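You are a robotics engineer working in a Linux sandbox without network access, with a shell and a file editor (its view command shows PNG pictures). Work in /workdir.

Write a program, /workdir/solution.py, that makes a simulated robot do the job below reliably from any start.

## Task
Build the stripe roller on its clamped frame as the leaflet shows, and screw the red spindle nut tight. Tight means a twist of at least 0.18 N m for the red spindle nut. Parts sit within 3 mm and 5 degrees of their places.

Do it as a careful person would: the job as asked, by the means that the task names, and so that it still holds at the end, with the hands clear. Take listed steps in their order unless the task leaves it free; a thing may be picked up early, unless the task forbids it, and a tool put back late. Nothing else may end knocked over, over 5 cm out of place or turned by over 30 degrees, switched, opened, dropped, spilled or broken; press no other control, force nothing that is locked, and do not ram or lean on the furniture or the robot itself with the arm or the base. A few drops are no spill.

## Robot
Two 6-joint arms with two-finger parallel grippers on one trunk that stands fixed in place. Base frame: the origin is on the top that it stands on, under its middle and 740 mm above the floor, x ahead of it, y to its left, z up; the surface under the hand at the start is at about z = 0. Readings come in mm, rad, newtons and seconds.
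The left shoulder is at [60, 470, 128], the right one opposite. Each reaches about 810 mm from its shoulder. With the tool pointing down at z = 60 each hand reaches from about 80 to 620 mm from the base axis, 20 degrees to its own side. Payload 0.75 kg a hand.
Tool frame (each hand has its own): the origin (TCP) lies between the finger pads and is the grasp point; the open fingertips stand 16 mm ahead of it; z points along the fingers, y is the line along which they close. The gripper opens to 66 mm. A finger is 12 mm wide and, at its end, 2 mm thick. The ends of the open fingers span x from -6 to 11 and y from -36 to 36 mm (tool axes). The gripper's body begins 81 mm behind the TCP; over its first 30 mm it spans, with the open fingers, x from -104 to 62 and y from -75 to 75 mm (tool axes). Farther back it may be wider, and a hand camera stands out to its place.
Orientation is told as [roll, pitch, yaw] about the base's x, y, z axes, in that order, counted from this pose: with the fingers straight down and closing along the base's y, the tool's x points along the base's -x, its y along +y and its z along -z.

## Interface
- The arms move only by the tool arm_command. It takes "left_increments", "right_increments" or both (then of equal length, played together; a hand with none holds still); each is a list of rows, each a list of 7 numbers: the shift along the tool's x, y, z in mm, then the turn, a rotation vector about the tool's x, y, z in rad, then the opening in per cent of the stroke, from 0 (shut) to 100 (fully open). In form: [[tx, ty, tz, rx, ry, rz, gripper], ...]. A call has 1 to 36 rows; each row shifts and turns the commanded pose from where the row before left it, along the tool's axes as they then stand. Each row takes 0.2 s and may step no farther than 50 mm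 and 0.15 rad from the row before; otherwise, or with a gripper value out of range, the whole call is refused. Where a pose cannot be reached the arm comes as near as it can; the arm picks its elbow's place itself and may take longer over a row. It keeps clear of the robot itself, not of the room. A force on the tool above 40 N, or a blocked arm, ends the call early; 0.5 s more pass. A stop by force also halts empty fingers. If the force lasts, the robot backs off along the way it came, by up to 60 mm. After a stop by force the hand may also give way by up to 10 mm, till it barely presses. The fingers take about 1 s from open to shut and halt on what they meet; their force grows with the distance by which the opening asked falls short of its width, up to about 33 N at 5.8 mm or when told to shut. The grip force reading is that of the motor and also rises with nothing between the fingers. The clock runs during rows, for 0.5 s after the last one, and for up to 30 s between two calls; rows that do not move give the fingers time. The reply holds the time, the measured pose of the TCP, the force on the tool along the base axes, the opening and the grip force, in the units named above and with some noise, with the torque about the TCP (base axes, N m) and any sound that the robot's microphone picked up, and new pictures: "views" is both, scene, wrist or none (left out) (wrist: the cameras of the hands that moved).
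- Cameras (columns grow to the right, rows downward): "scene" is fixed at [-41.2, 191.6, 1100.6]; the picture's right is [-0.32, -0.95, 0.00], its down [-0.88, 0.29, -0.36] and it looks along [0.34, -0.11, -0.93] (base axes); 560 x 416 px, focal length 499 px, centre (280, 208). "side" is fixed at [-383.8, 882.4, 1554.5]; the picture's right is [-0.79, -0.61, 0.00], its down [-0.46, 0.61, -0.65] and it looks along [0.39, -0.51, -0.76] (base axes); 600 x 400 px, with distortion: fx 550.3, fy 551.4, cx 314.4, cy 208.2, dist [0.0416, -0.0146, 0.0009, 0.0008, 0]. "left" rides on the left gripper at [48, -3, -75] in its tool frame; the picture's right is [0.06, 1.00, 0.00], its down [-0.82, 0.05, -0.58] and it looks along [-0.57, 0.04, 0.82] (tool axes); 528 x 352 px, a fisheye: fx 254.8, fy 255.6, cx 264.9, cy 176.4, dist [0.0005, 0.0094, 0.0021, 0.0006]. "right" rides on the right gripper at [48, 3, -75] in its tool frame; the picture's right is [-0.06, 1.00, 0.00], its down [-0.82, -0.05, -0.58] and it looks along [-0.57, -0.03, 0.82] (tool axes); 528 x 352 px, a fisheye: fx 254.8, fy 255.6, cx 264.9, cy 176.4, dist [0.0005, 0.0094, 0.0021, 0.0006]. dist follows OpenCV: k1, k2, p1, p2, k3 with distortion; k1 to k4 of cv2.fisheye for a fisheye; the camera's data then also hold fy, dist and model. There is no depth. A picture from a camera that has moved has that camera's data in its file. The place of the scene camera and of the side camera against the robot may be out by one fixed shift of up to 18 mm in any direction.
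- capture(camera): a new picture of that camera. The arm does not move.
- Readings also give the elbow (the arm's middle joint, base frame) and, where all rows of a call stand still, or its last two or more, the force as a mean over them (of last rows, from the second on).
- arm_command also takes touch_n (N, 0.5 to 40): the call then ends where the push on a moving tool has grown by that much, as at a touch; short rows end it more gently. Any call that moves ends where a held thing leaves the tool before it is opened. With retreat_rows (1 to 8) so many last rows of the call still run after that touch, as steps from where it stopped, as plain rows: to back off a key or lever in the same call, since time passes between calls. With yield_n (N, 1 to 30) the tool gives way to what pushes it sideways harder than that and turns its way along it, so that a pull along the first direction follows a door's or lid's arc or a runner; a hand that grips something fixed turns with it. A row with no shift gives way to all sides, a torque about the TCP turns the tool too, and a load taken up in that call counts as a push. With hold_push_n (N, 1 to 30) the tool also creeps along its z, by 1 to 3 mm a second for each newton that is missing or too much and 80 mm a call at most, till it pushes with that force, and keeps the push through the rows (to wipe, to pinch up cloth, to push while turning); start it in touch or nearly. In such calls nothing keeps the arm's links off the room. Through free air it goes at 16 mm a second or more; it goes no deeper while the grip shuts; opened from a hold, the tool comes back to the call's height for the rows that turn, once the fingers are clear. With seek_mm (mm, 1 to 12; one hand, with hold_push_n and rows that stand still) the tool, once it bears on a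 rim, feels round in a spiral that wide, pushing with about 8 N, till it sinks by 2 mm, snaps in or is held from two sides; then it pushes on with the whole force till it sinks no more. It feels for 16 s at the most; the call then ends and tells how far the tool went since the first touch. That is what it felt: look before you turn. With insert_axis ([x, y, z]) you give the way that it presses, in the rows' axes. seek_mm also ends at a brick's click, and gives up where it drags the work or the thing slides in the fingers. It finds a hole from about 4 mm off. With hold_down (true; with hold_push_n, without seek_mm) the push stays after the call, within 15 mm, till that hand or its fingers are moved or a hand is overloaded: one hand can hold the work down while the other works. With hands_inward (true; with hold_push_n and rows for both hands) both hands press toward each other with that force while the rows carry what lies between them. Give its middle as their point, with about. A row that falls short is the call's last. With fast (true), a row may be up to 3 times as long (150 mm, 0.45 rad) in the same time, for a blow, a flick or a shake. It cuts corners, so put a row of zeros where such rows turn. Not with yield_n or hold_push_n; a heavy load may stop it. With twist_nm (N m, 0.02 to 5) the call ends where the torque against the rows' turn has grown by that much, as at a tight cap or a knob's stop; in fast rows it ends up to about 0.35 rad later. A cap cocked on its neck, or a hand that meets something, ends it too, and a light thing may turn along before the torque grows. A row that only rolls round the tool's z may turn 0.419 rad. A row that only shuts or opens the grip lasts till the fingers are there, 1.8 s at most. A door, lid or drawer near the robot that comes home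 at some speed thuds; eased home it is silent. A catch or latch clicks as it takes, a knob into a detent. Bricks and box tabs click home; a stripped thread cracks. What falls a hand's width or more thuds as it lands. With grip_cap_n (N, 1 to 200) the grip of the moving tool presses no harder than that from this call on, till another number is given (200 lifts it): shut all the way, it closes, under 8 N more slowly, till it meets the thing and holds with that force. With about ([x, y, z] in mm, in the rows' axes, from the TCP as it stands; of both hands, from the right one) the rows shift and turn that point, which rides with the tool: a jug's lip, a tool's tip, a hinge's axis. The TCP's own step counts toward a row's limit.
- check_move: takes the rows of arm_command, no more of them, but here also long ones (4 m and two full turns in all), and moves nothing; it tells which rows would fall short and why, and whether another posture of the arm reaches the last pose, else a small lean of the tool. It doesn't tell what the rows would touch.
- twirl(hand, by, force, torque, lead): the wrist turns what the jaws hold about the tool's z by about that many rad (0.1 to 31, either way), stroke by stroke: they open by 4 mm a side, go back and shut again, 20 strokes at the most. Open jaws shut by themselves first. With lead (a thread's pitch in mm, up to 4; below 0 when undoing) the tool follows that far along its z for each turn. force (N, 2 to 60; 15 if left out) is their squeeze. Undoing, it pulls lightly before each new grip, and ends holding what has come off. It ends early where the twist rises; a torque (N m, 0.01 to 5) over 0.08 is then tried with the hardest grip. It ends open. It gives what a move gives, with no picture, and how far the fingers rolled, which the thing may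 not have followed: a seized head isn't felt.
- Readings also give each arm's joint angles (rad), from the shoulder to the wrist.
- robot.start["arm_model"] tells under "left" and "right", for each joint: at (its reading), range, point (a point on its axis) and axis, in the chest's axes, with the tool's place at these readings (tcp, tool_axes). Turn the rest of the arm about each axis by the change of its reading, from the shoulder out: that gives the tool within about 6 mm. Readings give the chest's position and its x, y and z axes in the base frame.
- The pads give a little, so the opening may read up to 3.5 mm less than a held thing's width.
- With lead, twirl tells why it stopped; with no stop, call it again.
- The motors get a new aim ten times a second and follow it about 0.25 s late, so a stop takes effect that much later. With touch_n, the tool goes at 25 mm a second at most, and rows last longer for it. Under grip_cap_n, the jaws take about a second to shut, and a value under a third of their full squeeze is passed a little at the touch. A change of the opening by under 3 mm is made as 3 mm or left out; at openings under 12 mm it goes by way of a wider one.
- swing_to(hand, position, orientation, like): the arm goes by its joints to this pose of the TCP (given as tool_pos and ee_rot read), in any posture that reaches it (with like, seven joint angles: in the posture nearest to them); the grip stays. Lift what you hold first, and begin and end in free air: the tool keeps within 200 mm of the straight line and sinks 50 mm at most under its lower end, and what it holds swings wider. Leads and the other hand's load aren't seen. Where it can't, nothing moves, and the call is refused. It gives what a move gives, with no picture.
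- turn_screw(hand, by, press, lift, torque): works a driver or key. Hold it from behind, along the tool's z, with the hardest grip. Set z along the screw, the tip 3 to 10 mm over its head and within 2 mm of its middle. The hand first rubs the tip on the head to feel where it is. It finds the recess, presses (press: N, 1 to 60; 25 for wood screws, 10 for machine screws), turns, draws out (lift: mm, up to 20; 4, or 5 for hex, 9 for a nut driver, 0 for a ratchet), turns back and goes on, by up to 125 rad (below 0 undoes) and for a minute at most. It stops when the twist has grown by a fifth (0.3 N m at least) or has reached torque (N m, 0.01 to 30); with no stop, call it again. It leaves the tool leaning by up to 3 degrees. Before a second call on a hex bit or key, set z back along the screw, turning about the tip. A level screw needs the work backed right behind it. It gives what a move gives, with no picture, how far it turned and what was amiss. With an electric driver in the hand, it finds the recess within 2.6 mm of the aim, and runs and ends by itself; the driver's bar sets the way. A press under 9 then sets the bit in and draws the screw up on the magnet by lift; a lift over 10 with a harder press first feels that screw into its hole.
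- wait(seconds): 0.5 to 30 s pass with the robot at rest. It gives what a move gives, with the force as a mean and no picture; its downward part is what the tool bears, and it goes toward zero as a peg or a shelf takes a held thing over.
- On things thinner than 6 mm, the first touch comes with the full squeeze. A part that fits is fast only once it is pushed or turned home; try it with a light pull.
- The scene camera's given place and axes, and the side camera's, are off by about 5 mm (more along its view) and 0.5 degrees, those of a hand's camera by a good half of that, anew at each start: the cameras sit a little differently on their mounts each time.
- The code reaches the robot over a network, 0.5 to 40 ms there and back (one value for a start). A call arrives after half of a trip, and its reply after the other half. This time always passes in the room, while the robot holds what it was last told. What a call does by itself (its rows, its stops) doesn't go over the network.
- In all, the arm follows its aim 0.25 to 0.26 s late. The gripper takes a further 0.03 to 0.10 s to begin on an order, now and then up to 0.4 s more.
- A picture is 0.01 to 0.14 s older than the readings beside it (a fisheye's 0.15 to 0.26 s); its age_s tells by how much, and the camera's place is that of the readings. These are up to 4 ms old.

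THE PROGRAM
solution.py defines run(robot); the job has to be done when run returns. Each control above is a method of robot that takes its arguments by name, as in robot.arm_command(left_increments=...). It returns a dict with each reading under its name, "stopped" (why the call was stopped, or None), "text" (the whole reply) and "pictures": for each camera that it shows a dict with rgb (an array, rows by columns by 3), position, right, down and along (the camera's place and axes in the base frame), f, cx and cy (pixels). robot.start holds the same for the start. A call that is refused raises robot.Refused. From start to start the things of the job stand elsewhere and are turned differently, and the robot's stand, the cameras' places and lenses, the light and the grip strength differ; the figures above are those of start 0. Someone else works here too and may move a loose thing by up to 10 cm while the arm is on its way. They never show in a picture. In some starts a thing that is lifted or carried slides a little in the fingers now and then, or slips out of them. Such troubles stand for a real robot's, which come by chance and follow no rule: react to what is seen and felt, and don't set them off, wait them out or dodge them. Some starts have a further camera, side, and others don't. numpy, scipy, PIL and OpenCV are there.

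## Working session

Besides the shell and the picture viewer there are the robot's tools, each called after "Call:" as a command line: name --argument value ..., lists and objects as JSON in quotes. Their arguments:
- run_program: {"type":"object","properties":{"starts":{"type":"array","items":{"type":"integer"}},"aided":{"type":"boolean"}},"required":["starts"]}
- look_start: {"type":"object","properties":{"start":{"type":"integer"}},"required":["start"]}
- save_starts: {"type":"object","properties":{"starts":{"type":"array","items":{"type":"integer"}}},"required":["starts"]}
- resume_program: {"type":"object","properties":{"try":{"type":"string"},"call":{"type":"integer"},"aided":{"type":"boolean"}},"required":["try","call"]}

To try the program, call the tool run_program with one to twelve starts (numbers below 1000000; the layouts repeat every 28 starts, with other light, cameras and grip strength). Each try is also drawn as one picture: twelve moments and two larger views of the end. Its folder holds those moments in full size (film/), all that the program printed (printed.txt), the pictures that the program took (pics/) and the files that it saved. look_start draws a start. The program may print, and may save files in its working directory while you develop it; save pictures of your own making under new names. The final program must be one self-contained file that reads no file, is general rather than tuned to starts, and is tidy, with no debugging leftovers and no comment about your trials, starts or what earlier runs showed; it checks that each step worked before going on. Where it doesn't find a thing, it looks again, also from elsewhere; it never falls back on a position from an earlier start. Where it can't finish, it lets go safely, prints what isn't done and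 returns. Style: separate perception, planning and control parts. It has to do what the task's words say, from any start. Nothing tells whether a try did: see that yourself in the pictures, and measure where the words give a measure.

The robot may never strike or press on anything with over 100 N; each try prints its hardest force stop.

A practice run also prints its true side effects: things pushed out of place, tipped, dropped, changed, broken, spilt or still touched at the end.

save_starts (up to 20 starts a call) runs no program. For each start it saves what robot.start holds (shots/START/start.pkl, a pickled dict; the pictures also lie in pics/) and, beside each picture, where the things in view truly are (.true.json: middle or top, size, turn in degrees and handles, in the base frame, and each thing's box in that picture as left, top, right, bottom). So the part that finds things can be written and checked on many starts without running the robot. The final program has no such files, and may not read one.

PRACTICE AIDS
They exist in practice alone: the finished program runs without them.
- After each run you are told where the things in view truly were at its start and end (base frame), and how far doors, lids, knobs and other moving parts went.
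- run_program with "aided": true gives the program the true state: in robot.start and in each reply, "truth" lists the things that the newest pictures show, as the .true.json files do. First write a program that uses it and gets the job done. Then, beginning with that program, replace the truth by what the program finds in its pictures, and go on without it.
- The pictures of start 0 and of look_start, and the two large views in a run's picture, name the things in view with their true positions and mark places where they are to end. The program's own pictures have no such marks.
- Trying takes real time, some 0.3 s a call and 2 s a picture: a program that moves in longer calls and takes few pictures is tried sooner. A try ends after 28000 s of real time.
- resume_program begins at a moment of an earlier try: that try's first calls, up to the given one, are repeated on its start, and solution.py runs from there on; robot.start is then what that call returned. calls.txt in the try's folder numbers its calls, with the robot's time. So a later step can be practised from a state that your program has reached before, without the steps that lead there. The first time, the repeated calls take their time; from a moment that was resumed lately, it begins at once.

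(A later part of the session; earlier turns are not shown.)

```bash
cd /workdir; cat src/30_model* src/40_planning*
```

```text
# --------------------------------------------------------------------------------------
# The arms: kinematics, and calibration from the pictures
# --------------------------------------------------------------------------------------

MOVING_JOINTS = [0, 1, 3, 4, 5, 6]
CHEST = np.array([0.0, 0.0, 128.0])


def read_pose(reply, side):
    axes = Rotation.from_euler("xyz", reply[f"{side}_ee_rot"]).as_matrix() @ POINTING_DOWN
    return Pose(np.array(reply[f"{side}_tool_pos"], float), axes)


class Chain:
    """The kinematics of one arm."""

    def __init__(self, model):
        self.zero = np.array(model["at"])[MOVING_JOINTS]
        self.points = np.array(model["point"])[MOVING_JOINTS] + CHEST
        self.axes = unit(np.array(model["axis"], float)[MOVING_JOINTS])
        self.mirror = np.sign(self.axes[0, 2])
        self.low, self.high = np.array(model["range"])[MOVING_JOINTS].T
        self.tool = Pose(np.array(model["tcp"]) + CHEST, orthonormal(np.array(model["tool_axes"]).T))

    def forward(self, joints):
        """The tool's pose, each joint's axis, and a point on each axis."""
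        turn, shift = np.eye(3), np.zeros(3)
        axes, points = np.empty((6, 3)), np.empty((6, 3))
        for i in range(6):
            axes[i], points[i] = turn @ self.axes[i], turn @ self.points[i] + shift
            turn = turn @ rotation(self.axes[i] * (joints[i] - self.zero[i]))
            shift = points[i] - turn @ self.points[i]
        return Pose(shift, turn).carrying(self.tool), axes, points

    def pose(self, joints):
        return self.forward(joints)[0]

    def inverse(self, pose, near=None):
        """The joints for a pose, elbow up, or None where it is out of reach."""
        if near is None:
            outward = pose.position - self.points[0]
            waist = math.atan2(outward[1], outward[0])
            yaw = math.atan2(-pose.axes[0, 1], pose.axes[1, 1])
            roll = (waist - yaw + np.pi) % (2 * np.pi) - np.pi
            near = [self.mirror * waist, 0.1, 1.6, 0.0, 1.4, self.mirror * roll]
        joints = np.array(near, float)
        for _ in range(30):
            tool, axes, points = self.forward(joints)
            error = np.r_[pose.position - tool.position, 200 * rotation_vector(pose.axes @ tool.axes.T)]
            if np.abs(error).max() < 0.01:
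                return joints
            slopes = np.vstack([np.cross(axes, tool.position - points).T, 200 * axes.T])
            joints += np.linalg.solve(slopes.T @ slopes + 4 * np.eye(6), slopes.T @ error).clip(-0.4, 0.4)
        return None

    def allows(self, joints, margin=0.12):
        return (joints is not None and joints[2] > 0.55 and joints[4] > 0.2
                and np.all(joints > self.low + margin) and np.all(joints < self.high - margin))

    def weight_levers(self, joints):
        """The lever (m) of the hand's weight about each joint."""
        tool, axes, points = self.forward(joints)
        return (axes * np.cross(tool.to_world([0, 0, -120.0]) - points, -UP)).sum(1) / 1000.0


class MountedCamera:
    """A camera whose place on its carrier is a little off: by a shift, then a turn."""

    def __init__(self, mount, shift_spread, turn_spread):
        self.mount = mount
        self.spread = np.repeat([shift_spread, turn_spread], 3)
        self.errors = np.zeros(6)

    def carrier(self, _joints):
        """The carrier's pose, and the twists (turn, speed at the origin) of its own errors."""
        return Pose(np.zeros(3), np.eye(3)), np.zeros((0, 3)), np.zeros((0, 3))

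    def on_carrier(self):
        return Pose(self.mount.position + self.errors[:3], rotation(self.errors[3:6]) @ self.mount.axes)

    def place(self, joints=None):
        return self.carrier(joints)[0].carrying(self.on_carrier())

    def place_and_twists(self, joints):
        carrier, turns, speeds = self.carrier(joints)
        place, ways = carrier.carrying(self.on_carrier()), carrier.axes.T
        return (place, np.vstack([np.zeros((3, 3)), ways, turns]),
                np.vstack([ways, np.cross(place.position, ways), speeds]))


class ArmModel(MountedCamera):
    """An arm with its camera. Its joints are off their readings by an offset and by a sag."""

    def __init__(self, start, side):
        super().__init__(read_pose(start, side).seeing(told_place(start["pictures"][side])), 2.5, 0.006)
        self.side = side
        self.chain = Chain(start["arm_model"][side])
        self.spread = np.r_[self.spread, 0.02, 0.03, 0.03, 0.05, 0.05, 0.07, 1e-6, 0.05, 0.05, 0.1, 0.1, 1e-6]
        self.errors = np.zeros(18)

    def joint_errors(self, joints):
        return self.errors[6:12] + self.errors[12:] * self.chain.weight_levers(joints)

    def true_joints(self, read_joints):
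        return read_joints + self.joint_errors(read_joints)

    def read_joints(self, true_joints):
        return true_joints - self.joint_errors(true_joints - self.joint_errors(true_joints))

    def carrier(self, joints):
        if joints is None:
            return Pose(np.zeros(3), np.eye(3)), np.zeros((12, 3)), np.zeros((12, 3))
        tool, axes, points = self.chain.forward(self.true_joints(joints))
        turns = np.vstack([axes, axes * self.chain.weight_levers(joints)[:, None]])
        return tool, turns, np.cross(np.vstack([points, points]), turns)


@dataclass(eq=False)
class Part:
    """A part on the table: the middle of its top face, and when and how well it was last seen."""
    kind: Kind
    top: np.ndarray
    seen: float = 0.0
    quality: float = 0.0


@dataclass
class Shot:
    """Rays, in a camera's axes, to parts or to fixed points; joints None means the tool's axes."""
    camera: MountedCamera
    joints: np.ndarray
    targets: list
    rays: np.ndarray
    spread: float


def adjust(cameras, shots, rounds=4):
    """Bundle adjustment: the cameras' errors and the parts' places that best explain the shots."""
    parts = list({target: None for shot in shots for target in shot.targets if isinstance(target, Part)})
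    spread = np.concatenate([camera.spread for camera in cameras] + [np.full(2 * len(parts), 50.0)])
    first = dict(zip(cameras + parts, np.cumsum([0] + [len(c.spread) for c in cameras] + [2] * len(parts))))
    for remaining in range(rounds - 1, -1, -1):
        prior = np.concatenate([camera.errors for camera in cameras] + [np.zeros(2 * len(parts))])
        normal, pull = np.eye(len(spread)), -prior / spread
        for shot in shots:
            place, turns, speeds = shot.camera.place_and_twists(shot.joints)
            for target, ray in zip(shot.targets, shot.rays @ place.axes.T):
                point = target.top if isinstance(target, Part) else target
                square = (np.eye(3) - np.outer(ray, ray)) / np.linalg.norm(point - place.position) / shot.spread
                miss, slopes = square @ (point - place.position), np.zeros((3, len(spread)))
                slopes[:, first[shot.camera]:][:, :len(turns)] = -square @ (speeds + np.cross(turns, point)).T
                if isinstance(target, Part):
                    slopes[:, first[target]:][:, :2] = square[:, :2]
                slopes *= spread
                weight = 1.0 / (1.0 + miss @ miss / (2.5 * 2.0 ** max(remaining - 1, 0)) ** 2)
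                normal += weight * slopes.T @ slopes
                pull -= weight * slopes.T @ miss
        step = np.linalg.solve(normal, pull) * spread
        for camera in cameras:
            camera.errors += step[first[camera]:][:len(camera.errors)]
        for part in parts:
            part.top[:2] += step[first[part]:][:2]


def match_roughly(sightings, parts):
    """Pair sightings from an uncalibrated camera with parts, by the shift that most pairs share."""
    pairs = [(seen, part) for seen in sightings for part in parts
             if seen.kind is part.kind and distance_xy(seen.top, part.top) < 90]
    best, best_score = [], 0.0
    for pivot, anchor in pairs:
        agreeing = []
        for seen, part in pairs:
            miss = distance_xy(seen.top - pivot.top, part.top - anchor.top)
            if miss < 5 + 0.15 * distance_xy(seen.top, pivot.top):
                agreeing.append((seen, part))
        score = len(agreeing) - distance_xy(pivot.top, anchor.top) / 100
        if score > best_score:
            best, best_score = agreeing, score
    return best if len(best) > 1 else []


class World:
    """What is known: the calibration of the cameras and arms, the fixed things, the loose parts."""

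    def __init__(self, start):
        self.arms = {side: ArmModel(start, side) for side in ("left", "right")}
        self.scene = MountedCamera(told_place(start["pictures"]["scene"]), 12.0, 0.01)
        self.layout = Layout()
        self.spindle_seen = None
        self.stack = []
        self.parts = []
        self.shots = []
        self.looks = 0

    def stack_top(self):
        return COLLAR_TOP + sum(kind.height for kind in self.stack)

    def parts_of(self, kind):
        return [part for part in self.parts if part.kind is kind]

    def note_spindle(self, joints, xy):
        self.spindle_seen = joints, self.arms["right"].place(joints).to_local(at_height(xy, SPINDLE_TOP))

    def spindle(self):
        """The spindle's tip. It is kept as the right hand's camera saw it, to follow the calibration."""
        joints, in_camera = self.spindle_seen
        return at_height(self.arms["right"].place(joints).to_world(in_camera), SPINDLE_TOP)

    def _behind_stack(self, eye, point):
        if not self.stack:
            return False
        line = point + np.outer(np.linspace(COLLAR_TOP, self.stack_top(), 20) - point[2], eye - point) / (eye - point)[2]
        return np.linalg.norm((line - self.spindle())[:, :2], axis=1).min() < 12.0

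    def view(self, camera, joints, picture):
        return View(picture, camera.place(joints))

    def calibrate(self, rounds=4):
        adjust([*self.arms.values(), self.scene], self.shots, rounds)

    def _record(self, camera, joints, view, pairs):
        pairs = [(seen, part) for seen, part in pairs if seen.quality > 0.6]
        if pairs:
            rays = unit(view.place.to_local([seen.top for seen, _ in pairs]))
            spread = 0.35 / view.lens.focal[0]
            self.shots.append(Shot(camera, joints, [part for _, part in pairs], rays, spread))

    def note_fingertips(self, arm, picture):
        seen = find_fingertips(View(picture, arm.mount))
        if seen:
            self.shots.append(Shot(arm, None, [tip for tip, _ in seen], np.array([ray for _, ray in seen]), 0.005))

    def note_roughly(self, camera, joints, picture):
        """Learn a camera's errors from the parts already known, without changing the list of them."""
        view = self.view(camera, joints, picture)
        pairs = match_roughly(find_parts(view, Layout()), self.parts)
        self._record(camera, joints, view, pairs)
        self.calibrate(7)
        return len(pairs)

    def note(self, camera, joints, picture):
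        """Bring the list of parts up to date; gives the (sighting, part) pairs of this picture."""
        view = self.view(camera, joints, picture)
        self.looks += 1
        pairs = []
        for seen in find_parts(view, self.layout):
            if self._behind_stack(view.place.position, seen.top):
                continue
            same = [part for part in self.parts if part.kind is seen.kind and distance_xy(part.top, seen.top) < 6]
            if not same:
                same = [Part(seen.kind, seen.top.copy())]
                self.parts = [part for part in self.parts
                              if distance_xy(part.top, seen.top) > 0.7 * (part.kind.radius + seen.kind.radius)]
                self.parts += same
            same[0].seen, same[0].quality = self.looks, max(same[0].quality, seen.quality)
            pairs.append((seen, same[0]))
        self._record(camera, joints, view, pairs)
        for part in [part for part in self.parts if part.seen < self.looks]:
            if self.surplus(part.kind) > 0 and looks_bare(view, part.kind, part.top):
                self.parts.remove(part)
        return pairs

    def surplus(self, kind):
        """How many more parts of this kind are noted than are still to be mounted."""
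        return len(self.parts_of(kind)) + self.stack.count(kind) - STEPS.count(kind)

    def forget(self, part):
        self.parts = [other for other in self.parts if other is not part]


# --------------------------------------------------------------------------------------
# Planning
# --------------------------------------------------------------------------------------

TRAVEL_CLEARANCE = 18.0
TRAVEL_HEIGHT = 265.0
HOVER = 42.0
PAD_MIDDLE = 3.0
TABLE_EDGE = 590.0

# Balls (x, y, z, radius) that cover the hand, in the tool's axes; a finger's y is from its pad.
FINGER_BALLS = np.array([[x, y, z, radius] for xs, y, z, radius in (
    ((1, 6), 1.5, 13, 3), ((0, 7.5), 2.5, 6, 4.5), ((-1, 9), 4, -3, 6), ((-3, 11), 7, -14, 8),
    ((-6, 15), 11, -28, 11), ((-12, 22), 15, -46, 14), ((-6, 14), 18, -66, 15)) for x in xs])
BODY_BALLS = np.array([[x, y, -98, 20] for x in (-13, 14) for y in (-58, -30, 0, 30, 58)] + [
    [54, 0, -82, 13], [38, 0, -85, 10], [-87, -14, -112, 28], [-87, 14, -112, 28], [-52, 0, -122, 18],
    [-5, 0, -135, 36], [-5, 0, -170, 36], [0, 0, -205, 34]], float)
FOREARM = np.linspace(0.0, 0.87, 7)[:, None]
ARM_RADII = np.array([30.0, 30, 45, 34, 32, 32, 32, 32, 32])
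ELBOW_OFFSET = 0.197


def tool_axes(yaw, tilt=0.0):
    """Pointing down, turned by yaw; a tilt leans the fingers about the line along which they close."""
    return rotation(yaw * UP) @ rotation([0.0, -tilt, 0.0]) @ POINTING_DOWN


def hand_balls(opening, load=None):
    """The hand's balls at this opening, with those of a part held at the fingertips."""
    finger = FINGER_BALLS + [0.0, opening / 2, 0.0, 0.0]
    balls = [finger, finger * [1, -1, 1, 1], BODY_BALLS]
    if load:
        rim = around(10) * (load.radius - 4.0) + [PAD_MIDDLE, 0.0, FINGERTIP + fingertip_height(load) - 5.0]
        balls.append(np.column_stack([rim, np.full(len(rim), 5.0)]))
    return np.vstack(balls)


def arm_balls(axes, points):
    """The middles of balls on the upper arm's corner, which lies behind the elbow, and on the forearm."""
    corner = points[1] + rotation(-ELBOW_OFFSET * axes[1]) @ (points[2] - points[1]) * math.cos(ELBOW_OFFSET)
    return np.vstack([corner - 30.0 * axes[1], corner + 30.0 * axes[1], points[2] + FOREARM * (points[4] - points[2])])


def fingertip_height(kind):
    """How far above a part's underside the fingertips end when they hold it."""
    return max(2.0, 0.5 * kind.height - 5.0)


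def lowest_grip(axes):
    """The height of the tool above a level surface that its fingertips just clear."""
    return 1.0 - (FINGER_OUTLINE[1:3] * [1, 0, 1] @ axes.T)[:, 2].min()


def outside(*beyond):
    """The distance from a solid, from how far a point lies beyond each pair of its faces."""
    beyond = np.stack(np.broadcast_arrays(*beyond))
    return np.linalg.norm(np.maximum(beyond, 0.0), axis=0) + np.minimum(beyond.max(0), 0.0)


def block(pose, along, half_width, heights):
    def distance(points):
        x, y, z = np.moveaxis(pose.to_local(points), -1, 0)
        return outside(np.maximum(along[0] - x, x - along[1]), np.abs(y) - half_width,
                       np.maximum(heights[0] - z, z - heights[1]))
    return distance


def column(xy, radius, top):
    return lambda points: outside(np.linalg.norm(points[..., :2] - xy[:2], axis=-1) - radius,
                                  points[..., 2] - top)


def tent(leaflet):
    lean = math.atan2(0.5 * LEAFLET_DEPTH, LEAFLET_HEIGHT)

    def distance(points):
        x, y, z = np.moveaxis(leaflet.pose().to_local(points), -1, 0)
        return outside(z * math.sin(lean) - x * math.cos(lean), np.abs(y) - LEAFLET_HALF_WIDTH - 6.0,
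                       z - LEAFLET_HEIGHT)
    return distance


def fixed_obstacles(world, stack_top):
    """(distance, margin) of each thing that stays where it is. First come the table's sides."""
    origin = np.zeros(2)
    obstacles = [(lambda points: TABLE_EDGE - np.abs(points[..., 1]), 0.0),
                 (column(origin, POST_FOOT, 25.0), 3.0), (column(origin, 22.0, 2000.0), 8.0)]
    obstacles += [(column(base, ARM_FOOT, 15.0), 0.0) for base in ARM_BASES.values()]
    obstacles += [(column(base, 62.0, 170.0), 4.0) for base in ARM_BASES.values()]
    obstacles += [(tent(leaflet), 10.0) for leaflet in world.layout.leaflets]
    if world.layout.frame:
        frame = world.layout.frame.pose()
        spindle = frame.to_world([SPINDLE_ALONG, 0.0, 0.0])
        obstacles += [(block(frame, (-BOARD_HALF[0], BOARD_HALF[0]), BOARD_HALF[1], (0, BOARD_TOP)), 3.0),
                      (block(frame, (33, 65), 21.0, (0, 38)), 5.0),
                      (block(frame, (15, 92), 11.0, (0, 44)), 5.0),
                      (block(frame, (-16, 22), 6.0, (0, 116)), 6.0),
                      (block(frame, (-89, -60), 11.0, (0, 100)), 6.0),
                      (block(frame, HANDLE_ALONG, 15.0, (HANDLE_HEIGHT - 15, HANDLE_HEIGHT + 15)), 6.0),
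                      (column(spindle, SPINDLE_RADIUS, SPINDLE_TOP), 6.0),
                      (column(spindle, YELLOW.radius if stack_top > COLLAR_TOP else 0.0, stack_top), 6.0)]
    return obstacles


class Planner:
    """Finds ways for one arm, in true joint angles, past the things that are known."""

    def __init__(self, world, side, opening=FULL_OPENING, load=None, target=None, stack_top=None):
        self.chain, self.base = world.arms[side].chain, ARM_BASES[side]
        self.inward = -np.sign(self.base[1])
        self.balls = hand_balls(opening, load)
        self.obstacles = fixed_obstacles(world, stack_top or world.stack_top()) + [
            (column(part.top, part.kind.radius, part.top[2]), 2.0) for part in world.parts if part is not target]

    def clearances(self, postures):
        """For each posture, the room left to each obstacle; last, that to the table."""
        centres = []
        for joints in postures:
            tool, axes, points = self.chain.forward(joints)
            centres.append(np.vstack([tool.to_world(self.balls[:, :3]), arm_balls(axes, points)]))
        centres, radii = np.array(centres), np.r_[self.balls[:, 3], ARM_RADII]
        rooms = [distance(centres) - margin for distance, margin in self.obstacles] + [centres[..., 2]]
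        return (np.array(rooms) - radii).min(-1).T

    def reach(self, pose, near=None):
        joints = self.chain.inverse(pose, near)
        return joints if self.chain.allows(joints) else None

    def posture(self, radius, bearing, height, roll, tilt=0.0):
        """The joints that put the tool at this radius and bearing (toward the other arm) from the base."""
        yaw = self.inward * bearing
        axes = tool_axes(yaw, tilt) @ rotation(self.chain.mirror * roll * UP)
        return self.reach(Pose(at_height(self.base + radius * heading(yaw)[:2], height), axes))

    def _sweep(self, start, end):
        """Postures close together from start to end, with their clearances."""
        shift = self.chain.pose(end).position - self.chain.pose(start).position
        count = math.ceil(max(np.linalg.norm(shift) / 8.0, np.abs(end - start).max() / 0.06, 1.0))
        postures = np.linspace(start, end, count + 1)
        return postures, self.clearances(postures)

    def passable(self, start, end):
        """Whether the way comes no nearer to anything than is safe, or than its own ends are."""
        rooms = self._sweep(start, end)[1]
        return bool(np.all(rooms >= np.minimum(np.minimum(rooms[0], rooms[-1]), TRAVEL_CLEARANCE) - 1.5))

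    def paced(self, start, end):
        """The postures of the rows from start to end; they are shorter where there is little room."""
        postures, rooms = self._sweep(start, end)
        poses = [self.chain.pose(joints) for joints in postures]
        moves = [a.seeing(b) for a, b in zip(poses, poses[1:])]
        rows = [max(np.linalg.norm(move.position) / 30.0, np.linalg.norm(rotation_vector(move.axes)) / 0.125)
                for move in moves]
        pace = np.interp(rooms[1:, 1:].min(1), (0.0, 30.0), (0.35, 1.0))
        elapsed = np.r_[0.0, np.cumsum(rows / pace + 1e-6)]
        ticks = np.linspace(0.0, elapsed[-1], math.ceil(elapsed[-1]) + 1)[1:]
        return start + np.interp(ticks, elapsed, np.linspace(0, 1, len(postures)))[:, None] * (end - start)

    def _ways_out(self, joints, scatter):
        """Postures above this one: straight up, toward the open middle, and so many at random."""
        pose = self.chain.pose(joints)
        outward = pose.position[:2] - self.base
        radius, bearing = np.linalg.norm(outward), self.inward * math.atan2(outward[1], outward[0])
        yield from (self.reach(pose.shifted(rise * UP), joints) for rise in (30.0, 90.0, 180.0))
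        for height in (110.0, 190.0, TRAVEL_HEIGHT):
            if height > pose.position[2] - 30:
                yield self.posture(np.clip(radius, 250, 430), max(bearing, 0.0), height, joints[5])
        yield self.posture(270.0, max(bearing, 0.2), TRAVEL_HEIGHT + 20, joints[5])
        yield self.posture(300.0, 0.7, TRAVEL_HEIGHT + 20, joints[5])
        chance = np.random.default_rng(scatter)
        for _ in range(scatter):
            shift = at_height(chance.normal(0, 45, 2), chance.uniform(0, max(40.0, 260 - pose.position[2])))
            yield self.reach(Pose(pose.position + shift, rotation(chance.normal(0, 0.15, 3)) @ pose.axes), joints)

    def route(self, start, end):
        """A short passable chain of postures from start to end, or None."""
        if self.passable(start, end):
            return [start, end]
        for scatter in (0, 25, 60):
            stops = [joints for ends in (start, end) for joints in self._ways_out(ends, scatter) if joints is not None]
            way = self._shortest(start, end, stops)
            if way:
                return way
        return None

    def _shortest(self, start, end, stops):
        stops = np.array([start, end] + stops)
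        rooms = self.clearances(stops)
        usable = np.all(rooms >= np.minimum(rooms[:2].min(0) - 1.5, 0.0), 1)
        stops, tightness = stops[usable], np.maximum(TRAVEL_CLEARANCE - rooms[usable].min(1), 0.0)
        places = np.array([np.r_[self.chain.pose(joints).position, 60 * joints] for joints in stops])
        lengths = np.linalg.norm(places[:, None] - places, axis=-1) + 20.0 + 8.0 * tightness
        queue, settled = [(0.0, 0.0, [0])], set()
        while queue:
            _, length, way = heapq.heappop(queue)
            here = way[-1]
            if here in settled or (len(way) > 1 and not self.passable(stops[way[-2]], stops[here])):
                continue
            if here == 1:
                return list(stops[way])
            settled.add(here)
            for onward in set(range(len(stops))) - settled:
                longer = length + lengths[here, onward]
                heapq.heappush(queue, (longer + (onward != 1) * lengths[onward, 1], longer, way + [onward]))
        return None


@dataclass
class Grasp:
    """How one hand takes a part that stands on the table, or sets it down; joints are those above it."""
    side: str
    kind: Kind
    axes: np.ndarray
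    tilt: float
    opening: float
    joints: np.ndarray = None
    room: float = 0.0
    score: float = 0.0

    def pose(self, xy, rise=0.0):
        """The tool's pose for a part at this place, or so much above it."""
        height = fingertip_height(self.kind) * math.cos(self.tilt) + lowest_grip(self.axes) - 1.0
        middle = self.axes @ [PAD_MIDDLE, 0.0, FINGERTIP - 0.5 * self.kind.height]
        return Pose(at_height(xy[:2] - middle[:2], height + rise), self.axes)

    def is_ready_for_spindle(self):
        return self.side == "right" and self.tilt == 0.0


def room_for(planner, grasp, xy):
    """The posture above a part at this place and the room on the way down to it; None if out of reach."""
    low = planner.reach(grasp.pose(xy))
    high = None if low is None else planner.reach(grasp.pose(xy, HOVER), low)
    if high is None:
        return None, -np.inf
    body = grasp.pose(xy).to_world(BODY_BALLS[:, :3])[:, 2] - BODY_BALLS[:, 3]
    rooms = planner.clearances(np.linspace(low, high, 4)).min(0)
    return high, min(rooms[1:-1].min(), body.min() - 12.0, 0.2 * rooms[0] if rooms[0] < 0 else np.inf)


def find_grasp(world, side, kind, xy, tilts, target=None, roll=0.0, stack_top=None):
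    """The grasp with the most room, and the least turning from this roll; None if none is in reach."""
    outward = xy[:2] - ARM_BASES[side]
    bearing = math.atan2(outward[1], outward[0])
    grasps = []
    for spare in (22.0, 10.0):
        opening = min(FULL_OPENING, 2 * kind.radius + spare)
        planner = Planner(world, side, opening, None, target, stack_top)
        for tilt, turn in itertools.product(tilts, np.radians(np.arange(-160, 161, 10))):
            grasp = Grasp(side, kind, tool_axes(bearing - turn, tilt), tilt, opening)
            joints, room = room_for(planner, grasp, xy)
            if joints is not None:
                score = min(room, 14.0) + 4 * min(room, 0.0) + 30 * (room > 0) + 0.6 * spare
                score -= 1.5 * abs(joints[5] - roll) + 15 * abs(tilt)
                grasps.append(replace(grasp, joints=joints, room=room, score=score))
    return max(grasps, key=lambda grasp: grasp.score, default=None)


UPRIGHT = (0.0,)
LEANING = (-0.7, -0.55, -0.4, -0.2, 0.2, 0.4, 0.55, 0.7)
TIGHTEST_ROOM = -5.0


def choose_grasp(world, part, roll=0.0, stack_top=None):
    """The right hand upright if there is room; else any grasp that can bring the part to a better place."""
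    tight = []
    for side, tilts in (("right", UPRIGHT), ("left", UPRIGHT), ("right", LEANING), ("left", LEANING)):
        if distance_xy(part.top, ARM_BASES[side]) < 600 + 170 * max(tilts):
            grasp = find_grasp(world, side, part.kind, part.top, tilts, part, roll, stack_top)
            if grasp and grasp.room > 2.0:
                return grasp
            if grasp and grasp.room > TIGHTEST_ROOM:
                tight.append(grasp)
    return max(tight, key=lambda grasp: grasp.room, default=None)


def find_free_spot(world, grasp, near, is_bare):
    """A bare place where this hand can set its part down and the right hand can take it upright."""
    spots = table_grid((130, 400, -500, 130), 20.0).reshape(-1, 2)
    things = Planner(world, "right").obstacles
    room = np.min([distance(at_height(spots, height)) for distance, _ in things for height in (10.0, 100.0)], 0)
    room -= grasp.kind.radius
    costs = 0.1 * np.linalg.norm(spots - near[:2], axis=-1) - np.minimum(room, 55.0)
    for side in ("right", grasp.side):
        costs += np.maximum(np.abs(np.linalg.norm(spots - ARM_BASES[side], axis=-1) - 380.0) - 130.0, 0.0)
    for index in [i for i in np.argsort(costs) if room[i] > 12.0 and is_bare(spots[i])][:25]:
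        upright = find_grasp(world, "right", grasp.kind, spots[index], UPRIGHT, stack_top=SPINDLE_SHOULDER)
        if upright and upright.room > 8.0:
            setting = find_grasp(world, grasp.side, grasp.kind, spots[index], (grasp.tilt,), roll=grasp.joints[5])
            if setting and setting.room > 8.0:
                return spots[index], setting
    return None
```

```bash
cd /workdir; cat src/50_control*
```

```text
# --------------------------------------------------------------------------------------
# Control
# --------------------------------------------------------------------------------------

MOST_ROWS = 36
PARKED = (250.0, 0.0, 300.0, 0.0)
LIGHT_GRIP, FULL_GRIP = 20.0, 200.0

# A joint rests behind its command by its friction, and the shoulder sinks under the arm's weight.
JOINT_FRICTION = np.array([0.002, 0.009, 0.006, 0.0, 0.003, 0.002])
FRICTION_TRAVEL = 0.008
SHOULDER_SAG = np.array([0.0, -0.023, 0.0, 0.0, 0.0, 0.0])
MOST_TRIM = np.array([9.0, 9.0, 14.0, 0.05, 0.05, 0.05])


class Setback(Exception):
    """A step did not work, and may be tried again."""


class Unfinished(Exception):
    """The job cannot be carried on."""


class Hand:
    """Moves one arm. Goals are true poses; the trim makes up for what the arm still misses them by.

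    load is the kind of part that it carries, held that part's top face in the tool's axes,
    and grasp the way it was taken.
    """

    def __init__(self, robot, world, side):
        self.robot, self.world, self.side = robot, world, side
        self.model = world.arms[side]
        self.chain = self.model.chain
        self.asked_opening = FULL_OPENING
        self.load = self.held = self.grasp = None
        self.parked = False
        self.trim, self.drag = np.zeros(6), np.zeros(6)
        self._take_reply(robot.start, restart=True)

    # Readings

    def _take_reply(self, reply, restart):
        """Note the readings. After a call that ended elsewhere than told, go on from where the arm is."""
        measured = read_pose(reply, self.side)
        readings = np.array(reply[f"{self.side}_joint angles"])[MOVING_JOINTS]
        finer = self.chain.inverse(measured, readings)
        self.joints = readings if finer is None else finer
        self.opening = reply[f"{self.side}_opening"]
        self.twist = float(np.array(reply[f"{self.side}_wrist_torque"]) @ -measured.axes[:, 2])
        if restart:
            self.command, self.aimed = measured, self.joints

    def pose(self):
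        return self.chain.pose(self.model.true_joints(self.joints))

    def aim(self):
        return self.chain.pose(self.model.true_joints(self.aimed))

    def miss(self):
        """From the tool to where it was aimed: the shift, then the turn."""
        aim, tool = self.aim(), self.pose()
        return np.r_[aim.position - tool.position, rotation_vector(aim.axes @ tool.axes.T)]

    def grips(self, kind):
        return 2 * kind.radius - 7.0 < self.opening < 2 * kind.radius + 2.0

    def picture(self):
        return self.robot.capture(camera=self.side)["pictures"][self.side]

    def view(self):
        return self.world.view(self.model, self.joints, self.picture())

    def planner(self):
        return Planner(self.world, self.side, 2 * self.load.radius if self.load else self.asked_opening, self.load)

    # Rows

    def _rows_to(self, true_joints):
        """The rows to a near posture, with friction, sag and the trim made up for."""
        joints = self.model.read_joints(true_joints)
        self.drag = (self.drag + (joints - self.aimed) / FRICTION_TRAVEL).clip(-1.0, 1.0)
        self.aimed = joints
        pose = self.chain.pose(joints + JOINT_FRICTION * self.drag + SHOULDER_SAG * self.chain.weight_levers(joints))
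        pose = Pose(pose.position + self.trim[:3], rotation(self.trim[3:]) @ pose.axes)
        move, self.command = self.command.seeing(pose), pose
        turn = rotation_vector(move.axes)
        count = math.ceil(max(np.linalg.norm(move.position) / 48.0, np.linalg.norm(turn) / 0.145, 1e-6))
        return [[*(move.position / count) @ rotation(turn * i / count), *(turn / count)] for i in range(count)]

    def _play(self, rows, still=0, **options):
        """Play rows with the opening asked; tells whether they all ran."""
        opening = 100 * self.asked_opening / FULL_OPENING
        rows = [[float(value) for value in (*row, opening)] for row in rows + [np.zeros(6)] * still]
        for first in range(0, len(rows), MOST_ROWS):
            reply = self.robot.arm_command(**{f"{self.side}_increments": rows[first:first + MOST_ROWS]}, **options)
            cut_short = bool(reply["stopped"]) or any("out of reach" in key for key in reply)
            self._take_reply(reply, restart=cut_short or "hold_push_n" in options)
            if cut_short:
                break
        if self.load and cut_short and rows[0][:6] != [0.0] * 6:
            self.rest(2)
        if self.load and not self.grips(self.load):
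            kind = self.load
            self.release()
            raise Setback(f"the {kind.name} slipped out of the fingers")
        return not cut_short

    def rest(self, rows, **options):
        return self._play([], rows, **options)

    def set_opening(self, opening, **options):
        self.asked_opening = min(opening, FULL_OPENING)
        self.rest(2, **options)

    def release(self, opening=None):
        opening, self.load = opening or 2 * self.load.radius + 22.0, None
        self.set_opening(opening)

    def take(self, grasp, top):
        """Shut the fingers on a part whose top face has this pose; tells whether they hold it."""
        self.set_opening(0.0, grip_cap_n=FULL_GRIP)
        if not self.grips(grasp.kind):
            self.set_opening(grasp.opening)
            return False
        self.load, self.grasp, self.held = grasp.kind, grasp, self.pose().seeing(top)
        self.held.position[1] = 0.0
        return True

    def look_at_load(self):
        """See how the part sits in the fingers by now; gives the picture."""
        picture = self.picture()
        self.held = find_held(View(picture, self.model.on_carrier()), self.load, self.held)[0] or self.held
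        return picture

    def holding(self, underside, axes):
        """The pose, near these axes, that has the held part upright with its underside here."""
        axes = turn_between(axes @ self.held.axes[:, 2], UP) @ axes
        return Pose(underside + self.load.height * UP - axes @ self.held.position, axes)

    def underside(self):
        return self.pose().carrying(self.held).to_world([0.0, 0.0, -self.load.height])

    # Moves

    def travel(self, goal, opening=None):
        """Go to a posture by a clear way, and have the fingers at this opening there."""
        self.parked = False
        self.asked_opening = max(self.asked_opening, opening or 0.0)
        planner = self.planner()
        route = planner.route(self.model.true_joints(self.aimed), goal)
        if route is None:
            raise Setback(f"the {self.side} arm finds no way")
        rows, self.trim = [], np.zeros(6)
        for start, end in zip(route, route[1:]):
            rows += [row for joints in planner.paced(start, end) for row in self._rows_to(joints)] + [np.zeros(6)]
        if not self._play(rows, still=1):
            raise Setback(f"the {self.side} arm was stopped on its way")
        if opening and opening < self.asked_opening - 2.0:
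            self.set_opening(opening)

    def can_stand_at(self, joints):
        return joints is not None and self.planner().clearances([joints]).min() > 10.0

    def park(self):
        if not self.parked:
            self.travel(self.planner().posture(*PARKED), None if self.load else FULL_OPENING)
            self.parked = True

    def slide(self, goal, step=10.0, still=1):
        """Go straight to a true pose, so many mm a row; tells whether all rows ran."""
        start, joints = self.aim(), self.model.true_joints(self.aimed)
        shift, turn = goal.position - start.position, rotation_vector(goal.axes @ start.axes.T)
        count = math.ceil(max(np.linalg.norm(shift) / step, np.linalg.norm(turn) / 0.05, 1e-6))
        postures = []
        for share in np.linspace(0.0, 1.0, count + 1)[1:]:
            joints = self.chain.inverse(Pose(start.position + share * shift, rotation(share * turn) @ start.axes), joints)
            if joints is None:
                return False
            postures.append(joints)
        return self._play([row for joints in postures for row in self._rows_to(joints)], still)

    def retrim(self, level=1.0, upright=1.0, turn=0.7):
        """Add these shares of the present miss to the trim."""
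        self.trim = (self.trim + self.miss() * [level, level, upright, turn, turn, turn]).clip(-MOST_TRIM, MOST_TRIM)

    def descend(self, goal, stages):
        """Come down on a goal by way of these heights above it, trimming at each."""
        self.retrim(upright=0.0)
        for rank, height in enumerate(stages):
            drop = self.pose().position[2] - goal.position[2] - height
            if rank and drop < 0.5:
                continue
            if rank:
                self.retrim()
            if not self.slide(goal.shifted(height * UP), np.clip(drop / 3, 1.5, 8.0)):
                return False
        return True

    def rise(self, goal, step=10.0):
        self.trim *= [0.6, 0.6, 0.0, 0.6, 0.6, 0.6]
        self.slide(goal, step, still=0)

    def settle(self, goal, within):
        """Trim until the tool rests so near a goal, along each axis."""
        for _ in range(5):
            self.slide(goal)
            if np.all(np.abs(self.miss()[:3]) < within):
                return
            self.retrim()

    def roll(self, angle, step, **options):
        """Turn about the tool's z, so many rad a row; tells whether all rows ran."""
        count = max(1, math.ceil(abs(angle) / step))
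        self.command = Pose(self.command.position, self.command.axes @ rotation(angle * UP))
        self.aimed = self.aimed + [0, 0, 0, 0, 0, self.chain.mirror * angle]
        return self._play([[0, 0, 0, 0, 0, angle / count]] * count, still=1, **options)

    def roll_to(self, roll, step, **options):
        return self.roll(self.chain.mirror * (roll - self.aimed[5]), step, **options)
```

```bash
cd /workdir; cat src/60_job*
```

```text
# --------------------------------------------------------------------------------------
# The job
# --------------------------------------------------------------------------------------

# Places to look from: radius, bearing, height, roll and tilt.
SURVEYS = {
    "right": ((280, 0.2, 290, -0.9, 0.0), (330, 0.6, 280, 1.2, 0.0), (400, 0.75, 270, -1.0, -0.15),
              (330, 1.0, 290, -2.0, -0.25), (370, 1.1, 260, 0.0, 0.25), (420, 1.2, 270, 1.5, 0.1)),
    "left": ((350, 1.0, 270, -0.5, 0.2), (420, 0.95, 260, -1.6, 0.0), (450, 1.3, 240, -0.2, 0.25),
             (400, 1.25, 200, 0.7, 0.0), (430, 1.1, 150, -0.9, -0.15)),
}
OVER_SPINDLE = SPINDLE_TOP + 55.0
LOWEST_ON_SPINDLE = SPINDLE_TOP - 72.0
ENTERED = SPINDLE_TOP - 8.0
MOST_LEAN = 0.3
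TRIES = 8

ROLL_END = 2.75
REGRIP_HEIGHT = 6.0
REGRIP_OPENING = 54.0
WRIST_STIFFNESS = 5.0
TWIST_NEEDED, TWIST_WANTED = 0.22, 0.3


class Job:
    """Surveys the table, then mounts the parts one by one."""

    def __init__(self, robot):
        self.robot = robot
        self.world = World(robot.start)
        self.hands = {side: Hand(robot, self.world, side) for side in ("left", "right")}
        self.right = self.hands["right"]
        self.scene_view = None
        self.on_spindle = False
        self.brought = 0

    def build(self):
        self.persist(self.survey)
        self.persist(self.locate_spindle)
        self.persist(self.clear_around_spindle)
        for kind in STEPS:
            self.persist(self.mount, kind)
        self.persist(self.tighten_nut)
        self.persist(self.withdraw)

    def persist(self, step, *arguments):
        for _ in range(TRIES):
            try:
                return step(*arguments)
            except Setback as setback:
                reason = setback
                print("Trying again:", reason)
        raise Unfinished(reason)

    def use(self, side):
        """This hand, once the other is out of its way."""
        for hand in self.hands.values():
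            if hand.side != side:
                hand.park()
        return self.hands[side]

    def withdraw(self):
        self.leave_spindle()
        self.use("right").park()

    # Looking

    def look_at_scene(self):
        picture = self.robot.capture(camera="scene")["pictures"]["scene"]
        self.world.note(self.world.scene, None, picture)
        self.scene_view = self.world.view(self.world.scene, None, picture)
        return picture

    def read_layout(self, views):
        layout = self.world.layout
        self.world.layout = Layout(find_frame(views) or layout.frame, find_leaflets(views) or layout.leaflets)

    def tour(self, side):
        """Take a hand to each place to look from; gives its camera, joints and picture there."""
        hand = self.use(side)
        for place in SURVEYS[side]:
            joints = hand.planner().posture(*place)
            if hand.can_stand_at(joints):
                hand.travel(joints, FULL_OPENING)
                yield hand.model, hand.joints, hand.picture()

    def survey(self):
        """Find the fixed things and the parts, and calibrate both arms on the parts."""
        world = self.world
        self.read_layout([world.view(world.scene, None, self.robot.start["pictures"]["scene"])])
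        self.use("right").park()
        looks = [(world.scene, None, self.look_at_scene())]
        self.read_layout([self.scene_view])
        for side in ("left", "right"):
            for rank, (arm, joints, picture) in enumerate(self.tour(side)):
                if rank < 2:
                    world.note_fingertips(arm, picture)
                world.note_roughly(arm, joints, picture)
                looks.append((arm, joints, picture))
        self.read_layout([world.view(*look) for look in looks])
        if world.layout.frame is None:
            raise Setback("the frame is not to be seen")
        world.shots = [shot for shot in world.shots if shot.joints is None and shot.camera is not world.scene]
        for look in looks:
            world.note(*look)
        world.calibrate()

    def beside_spindle(self, back=0.0, aside=0.0, height=OVER_SPINDLE):
        """The right arm's posture over the spindle, or drawn back from it or aside."""
        tip = self.world.spindle()
        outward = tip[:2] - ARM_BASES["right"]
        axes = tool_axes(math.atan2(outward[1], outward[0]))
        return self.right.chain.inverse(Pose(at_height(tip, height) + axes @ [back, aside, 0.0], axes))

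    def locate_spindle(self):
        hand, world = self.use("right"), self.world
        world.note_spindle(hand.joints, world.layout.frame.pose().to_world([SPINDLE_ALONG, 0.0, 0.0]))
        views = []
        for back, aside in ((0, 40), (0, -40), (15, 0), (-20, 25), (-20, -25), (30, 50), (30, -50)):
            hand.travel(self.beside_spindle(back, aside, OVER_SPINDLE - 10.0))
            views.append(hand.view())
            xy = find_spindle(views, world.spindle()[:2]) if len(views) > 2 else None
            if xy is not None:
                return world.note_spindle(hand.joints, xy)
        raise Setback("the spindle is not to be seen")

    def search(self, kind):
        """Look for a part from the scene camera, then from the hands."""
        self.withdraw()
        self.look_at_scene()
        for side in ("right", "left"):
            if self.world.surplus(kind) >= 0:
                return
            for look in self.tour(side):
                self.world.note(*look)
                if self.world.surplus(kind) >= 0:
                    return

    # Parts on the table

    def choose(self, kind):
        """The part of this kind that is easiest to take, with its grasp."""
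        if self.world.surplus(kind) < 0:
            self.search(kind)
        choices = [(part, choose_grasp(self.world, part)) for part in self.world.parts_of(kind)]
        choices = [(part, grasp) for part, grasp in choices if grasp]
        if not choices:
            raise Setback(f"no {kind.name} is found within reach")
        return max(choices, key=lambda choice: (choice[0].quality > 0.6, choice[1].is_ready_for_spindle(),
                                                choice[1].score))

    def pick(self, part, grasp):
        """Look again from above the part, take it and lift it."""
        hand, world, kind = self.use(grasp.side), self.world, part.kind
        hand.travel(grasp.joints, grasp.opening)
        picture = hand.picture()
        near = [found for seen, found in world.note(hand.model, hand.joints, picture)
                if seen.kind is kind and distance_xy(seen.top, part.top) < 12.0]
        if not near:
            world.forget(part)
            raise Setback(f"the {kind.name} is not where it was")
        part = near[0]
        world.calibrate(2)
        top, _ = fit_standing(world.view(hand.model, hand.joints, picture), kind, part.top)
        if room_for(Planner(world, grasp.side, grasp.opening, target=part), grasp, top)[1] < min(grasp.room, 2.0) - 4.0:
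            raise Setback(f"something is now in the way to the {kind.name}")
        arrived = hand.descend(grasp.pose(top), (18.0, 7.0, 0.0)) and hand.miss()[2] > -4.5
        taken = arrived and hand.take(grasp, Pose(top, np.eye(3)))
        if taken:
            world.forget(part)
        hand.rise(grasp.pose(top, HOVER))
        if not taken:
            raise Setback(f"the fingers missed the {kind.name}")

    def is_bare(self, xy):
        return looks_bare(self.scene_view, YELLOW, at_height(xy, 0.0))

    def set_aside(self, hand):
        """Put the held part down where the right hand can take it upright."""
        world, kind = self.world, hand.load
        self.leave_spindle()
        found = find_free_spot(world, hand.grasp, hand.pose().position, self.is_bare)
        if found is None:
            raise Unfinished(f"there is no free place for the {kind.name}")
        xy, setting = found
        self.use(hand.side).travel(setting.joints)
        world.note(hand.model, hand.joints, hand.look_at_load())
        if room_for(Planner(world, hand.side, setting.opening, kind), setting, xy)[1] < 0.0:
            raise Setback(f"the place for the {kind.name} is no longer free")
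        goal = hand.holding(at_height(xy, -1.0), setting.axes)
        hand.descend(goal.shifted(max(0.0, lowest_grip(goal.axes) - goal.position[2]) * UP), (18.0, 7.0, 0.0))
        hand.release(setting.opening)
        world.parts.append(Part(kind, at_height(xy, kind.height), quality=1.0))
        hand.rise(goal.shifted(HOVER * UP))

    def free_hands(self, keep=None):
        """Set aside what the hands hold, except a part of this kind that is ready for the spindle."""
        for hand in self.hands.values():
            if hand.load and not (hand.load is keep and hand.grasp.is_ready_for_spindle()):
                self.set_aside(hand)

    def clear_around_spindle(self):
        """Move away the parts that the growing roller would put out of reach."""
        self.free_hands()
        for part in list(self.world.parts):
            if distance_xy(part.top, self.world.spindle()) < 115.0:
                later = choose_grasp(self.world, part, stack_top=SPINDLE_SHOULDER)
                now = choose_grasp(self.world, part) if not later or later.room < 6.0 else None
                if now and (not later or now.room > later.room + 2.0):
                    self.pick(part, now)
                    self.free_hands()

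    def fetch(self, kind):
        """End with a part of this kind upright in the right hand."""
        for _ in range(4):
            self.free_hands(keep=kind)
            if self.right.load:
                return
            self.pick(*self.choose(kind))
        raise Setback(f"the {kind.name} can't be taken upright")

    # Parts on the spindle

    def seat(self, kind):
        """The height at which the underside of the next part comes to rest."""
        return THREAD_START if kind is NUT else self.world.stack_top()

    def in_line(self, underside):
        """The tool's pose that has the held part upright on the spindle's axis, its underside this high."""
        axes = self.right.chain.pose(self.beside_spindle()).axes
        return self.right.holding(at_height(self.world.spindle(), underside), axes)

    def leave_spindle(self):
        if self.on_spindle:
            hand, aim = self.right, self.right.aim()
            self.on_spindle = False
            hand.rise(Pose(at_height(aim.position, max(OVER_SPINDLE - 10.0, aim.position[2])), aim.axes), 15.0)

    def enter(self, kind):
        """Bring the held part over the spindle, see how it sits in the fingers, and lower it over the tip."""
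        hand = self.use("right")
        self.brought += 1
        hand.travel(self.beside_spindle())
        hand.look_at_load()
        if hand.held.axes[2, 2] > -math.cos(MOST_LEAN):
            self.set_aside(hand)
            raise Setback(f"the {kind.name} has turned in the fingers")
        self.on_spindle = True
        hand.descend(self.in_line(SPINDLE_TOP), (18.0, 10.0, 4.0))
        hand.retrim(turn=0.0)
        hand.slide(self.in_line(SPINDLE_TOP - 14.0), 2.5)
        if hand.underside()[2] > ENTERED:
            hand.rest(3, hold_push_n=6.0, seek_mm=4.0)
        if hand.underside()[2] > ENTERED:
            if self.brought % 2 == 0:
                self.set_aside(hand)
                self.locate_spindle()
            raise Setback(f"the {kind.name} doesn't go over the spindle's tip")

    def lower(self, kind):
        """Take the part as far down the spindle as the hand can go, and let it come to its seat."""
        hand = self.right
        seat = self.in_line(self.seat(kind))
        lowest = max(LOWEST_ON_SPINDLE, seat.position[2], self.world.stack_top() + lowest_grip(seat.axes))
        way = hand.pose().position[2] - lowest
        for rest in np.linspace(way, 0.0, math.ceil((way - 2.0) / 35.0) + 1)[1:]:
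            hand.retrim(0.5, 0.5, 0.0)
            hand.slide(Pose(at_height(seat.position, lowest + rest), seat.axes), 6.0)
        hand.release()

    def height_on_spindle(self, kind, expected):
        """The height of the top of such a part on the spindle, here or above; None if there is none."""
        hand = self.use("right")
        self.leave_spindle()
        for back, aside in ((90.0, 0.0), (70.0, 40.0), (70.0, -40.0)):
            hand.travel(self.beside_spindle(back, aside), FULL_OPENING)
            view = hand.view()
            for heights, needed in (([expected], 0.2), (np.arange(expected, SPINDLE_TOP + kind.height, 4.0), 0.3)):
                height, sureness = find_on_spindle(view, kind, self.world.spindle(), heights)
                if sureness > needed:
                    return height
        return None

    def take_off(self, kind, height):
        """Take a part off the spindle again."""
        hand = self.right
        hand.travel(self.beside_spindle(), FULL_OPENING)
        grasp = Grasp("right", kind, hand.aim().axes, 0.0, FULL_OPENING, self.beside_spindle())
        top = at_height(self.world.spindle(), height)
        self.on_spindle = True
        if hand.descend(grasp.pose(top, height - kind.height), (10.0, 0.0)):
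            hand.take(grasp, Pose(top, np.eye(3)))
        self.leave_spindle()

    def is_seated(self, kind):
        """Whether the part is in its place. One that hangs higher up is taken off."""
        expected = self.seat(kind) + kind.height
        height = self.height_on_spindle(kind, expected)
        if height is not None and height > max(expected + 7.0, LOWEST_ON_SPINDLE):
            self.take_off(kind, height)
            return False
        return height is not None

    def mount(self, kind):
        self.leave_spindle()
        may_have_fallen_on = self.brought and not any(hand.load for hand in self.hands.values())
        if not (may_have_fallen_on and self.is_seated(kind)):
            self.fetch(kind)
            self.enter(kind)
            self.lower(kind)
            if not self.is_seated(kind):
                raise Setback(f"the {kind.name} is not in its place")
        self.brought = 0
        self.world.stack.append(kind)
        self.look_at_scene()

    # The nut

    def centre_on_nut(self):
        hand = self.right
        axes = hand.aim().axes
        place = at_height(self.world.spindle(), self.world.stack_top() + REGRIP_HEIGHT)
        hand.settle(Pose(place, turn_between(axes[:, 2], -UP) @ axes), (1.3, 1.3, 2.5))

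    def regrip_nut(self, roll, grip):
        """Let go of the nut, roll the hand to this angle and take the nut again."""
        hand = self.right
        hand.set_opening(REGRIP_OPENING)
        if distance_xy(hand.pose().position, self.world.spindle()) > 3.0:
            self.centre_on_nut()
        hand.roll_to(roll, 0.41)
        self.centre_on_nut()
        hand.set_opening(0.0, grip_cap_n=grip)
        if not hand.grips(NUT):
            hand.set_opening(REGRIP_OPENING)
            raise Setback("the fingers missed the nut")

    def wind_nut(self, idle_twist):
        """Turn the nut on in small steps till it is tight; gives the highest twist."""
        hand = self.right
        self.regrip_nut(0.0, FULL_GRIP)
        most = 0.0
        for _ in range(12):
            twist = abs(hand.twist) - idle_twist
            most = max(most, twist)
            if most > TWIST_WANTED or hand.aimed[5] > 0.45:
                break
            hand.roll(np.clip((TWIST_WANTED + 0.04 - twist) / WRIST_STIFFNESS, 0.02, 0.06), 0.03)
        return most

    def run_nut_down(self):
        """Start the nut under a light push and turn it till it is tight; gives the number of strokes."""
        hand = self.right
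        self.regrip_nut(-ROLL_END, LIGHT_GRIP)
        hand.roll_to(ROLL_END, 0.2, hold_push_n=3.0, twist_nm=0.15)
        idle_twists, wound = [], 0
        for stroke in range(2, 14):
            self.regrip_nut(-ROLL_END, LIGHT_GRIP)
            if hand.roll_to(ROLL_END, 0.25, twist_nm=0.1):
                idle_twists.append(abs(hand.twist))
                continue
            twist = self.wind_nut(np.median(idle_twists or [0.08]))
            wound += twist > TWIST_NEEDED
            if twist > TWIST_WANTED or wound > 1:
                hand.set_opening(REGRIP_OPENING)
                return stroke
        hand.set_opening(REGRIP_OPENING)
        raise Setback("the nut doesn't get tight")

    def reach_nut(self):
        self.leave_spindle()
        self.use("right").travel(self.beside_spindle(height=OVER_SPINDLE - 10.0), REGRIP_OPENING)
        self.on_spindle = True
        self.centre_on_nut()

    def tighten_nut(self):
        """Screw the nut tight. If it is then not down on the roller, undo it."""
        self.reach_nut()
        strokes = self.run_nut_down()
        height = self.height_on_spindle(NUT, self.world.stack_top())
        if height is None:
            raise Setback("the nut is not to be seen on the spindle")
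        if height > self.world.stack_top() + 4.0:
            self.reach_nut()
            for _ in range(strokes + 1):
                self.regrip_nut(ROLL_END, FULL_GRIP)
                self.right.roll_to(-ROLL_END, 0.25)
            self.right.set_opening(REGRIP_OPENING)
            raise Setback("the nut has jammed above the roller")

    def give_up(self):
        """Put down what is held and take the hands out of the way, as far as that can be done."""
        for step in (self.leave_spindle, self.free_hands, self.withdraw):
            try:
                step()
            except (Setback, Unfinished, self.robot.Refused) as trouble:
                print("While clearing up:", trouble)

    def still_to_do(self):
        names = [f"mount the {kind.name}" for kind in STEPS[len(self.world.stack):]]
        return ", ".join(names + ["screw the nut tight"])


def run(robot):
    job = Job(robot)
    try:
        job.build()
    except (Unfinished, robot.Refused) as trouble:
        print(f"Stopped because {trouble}. Not done: {job.still_to_do()}.")
        job.give_up()
```

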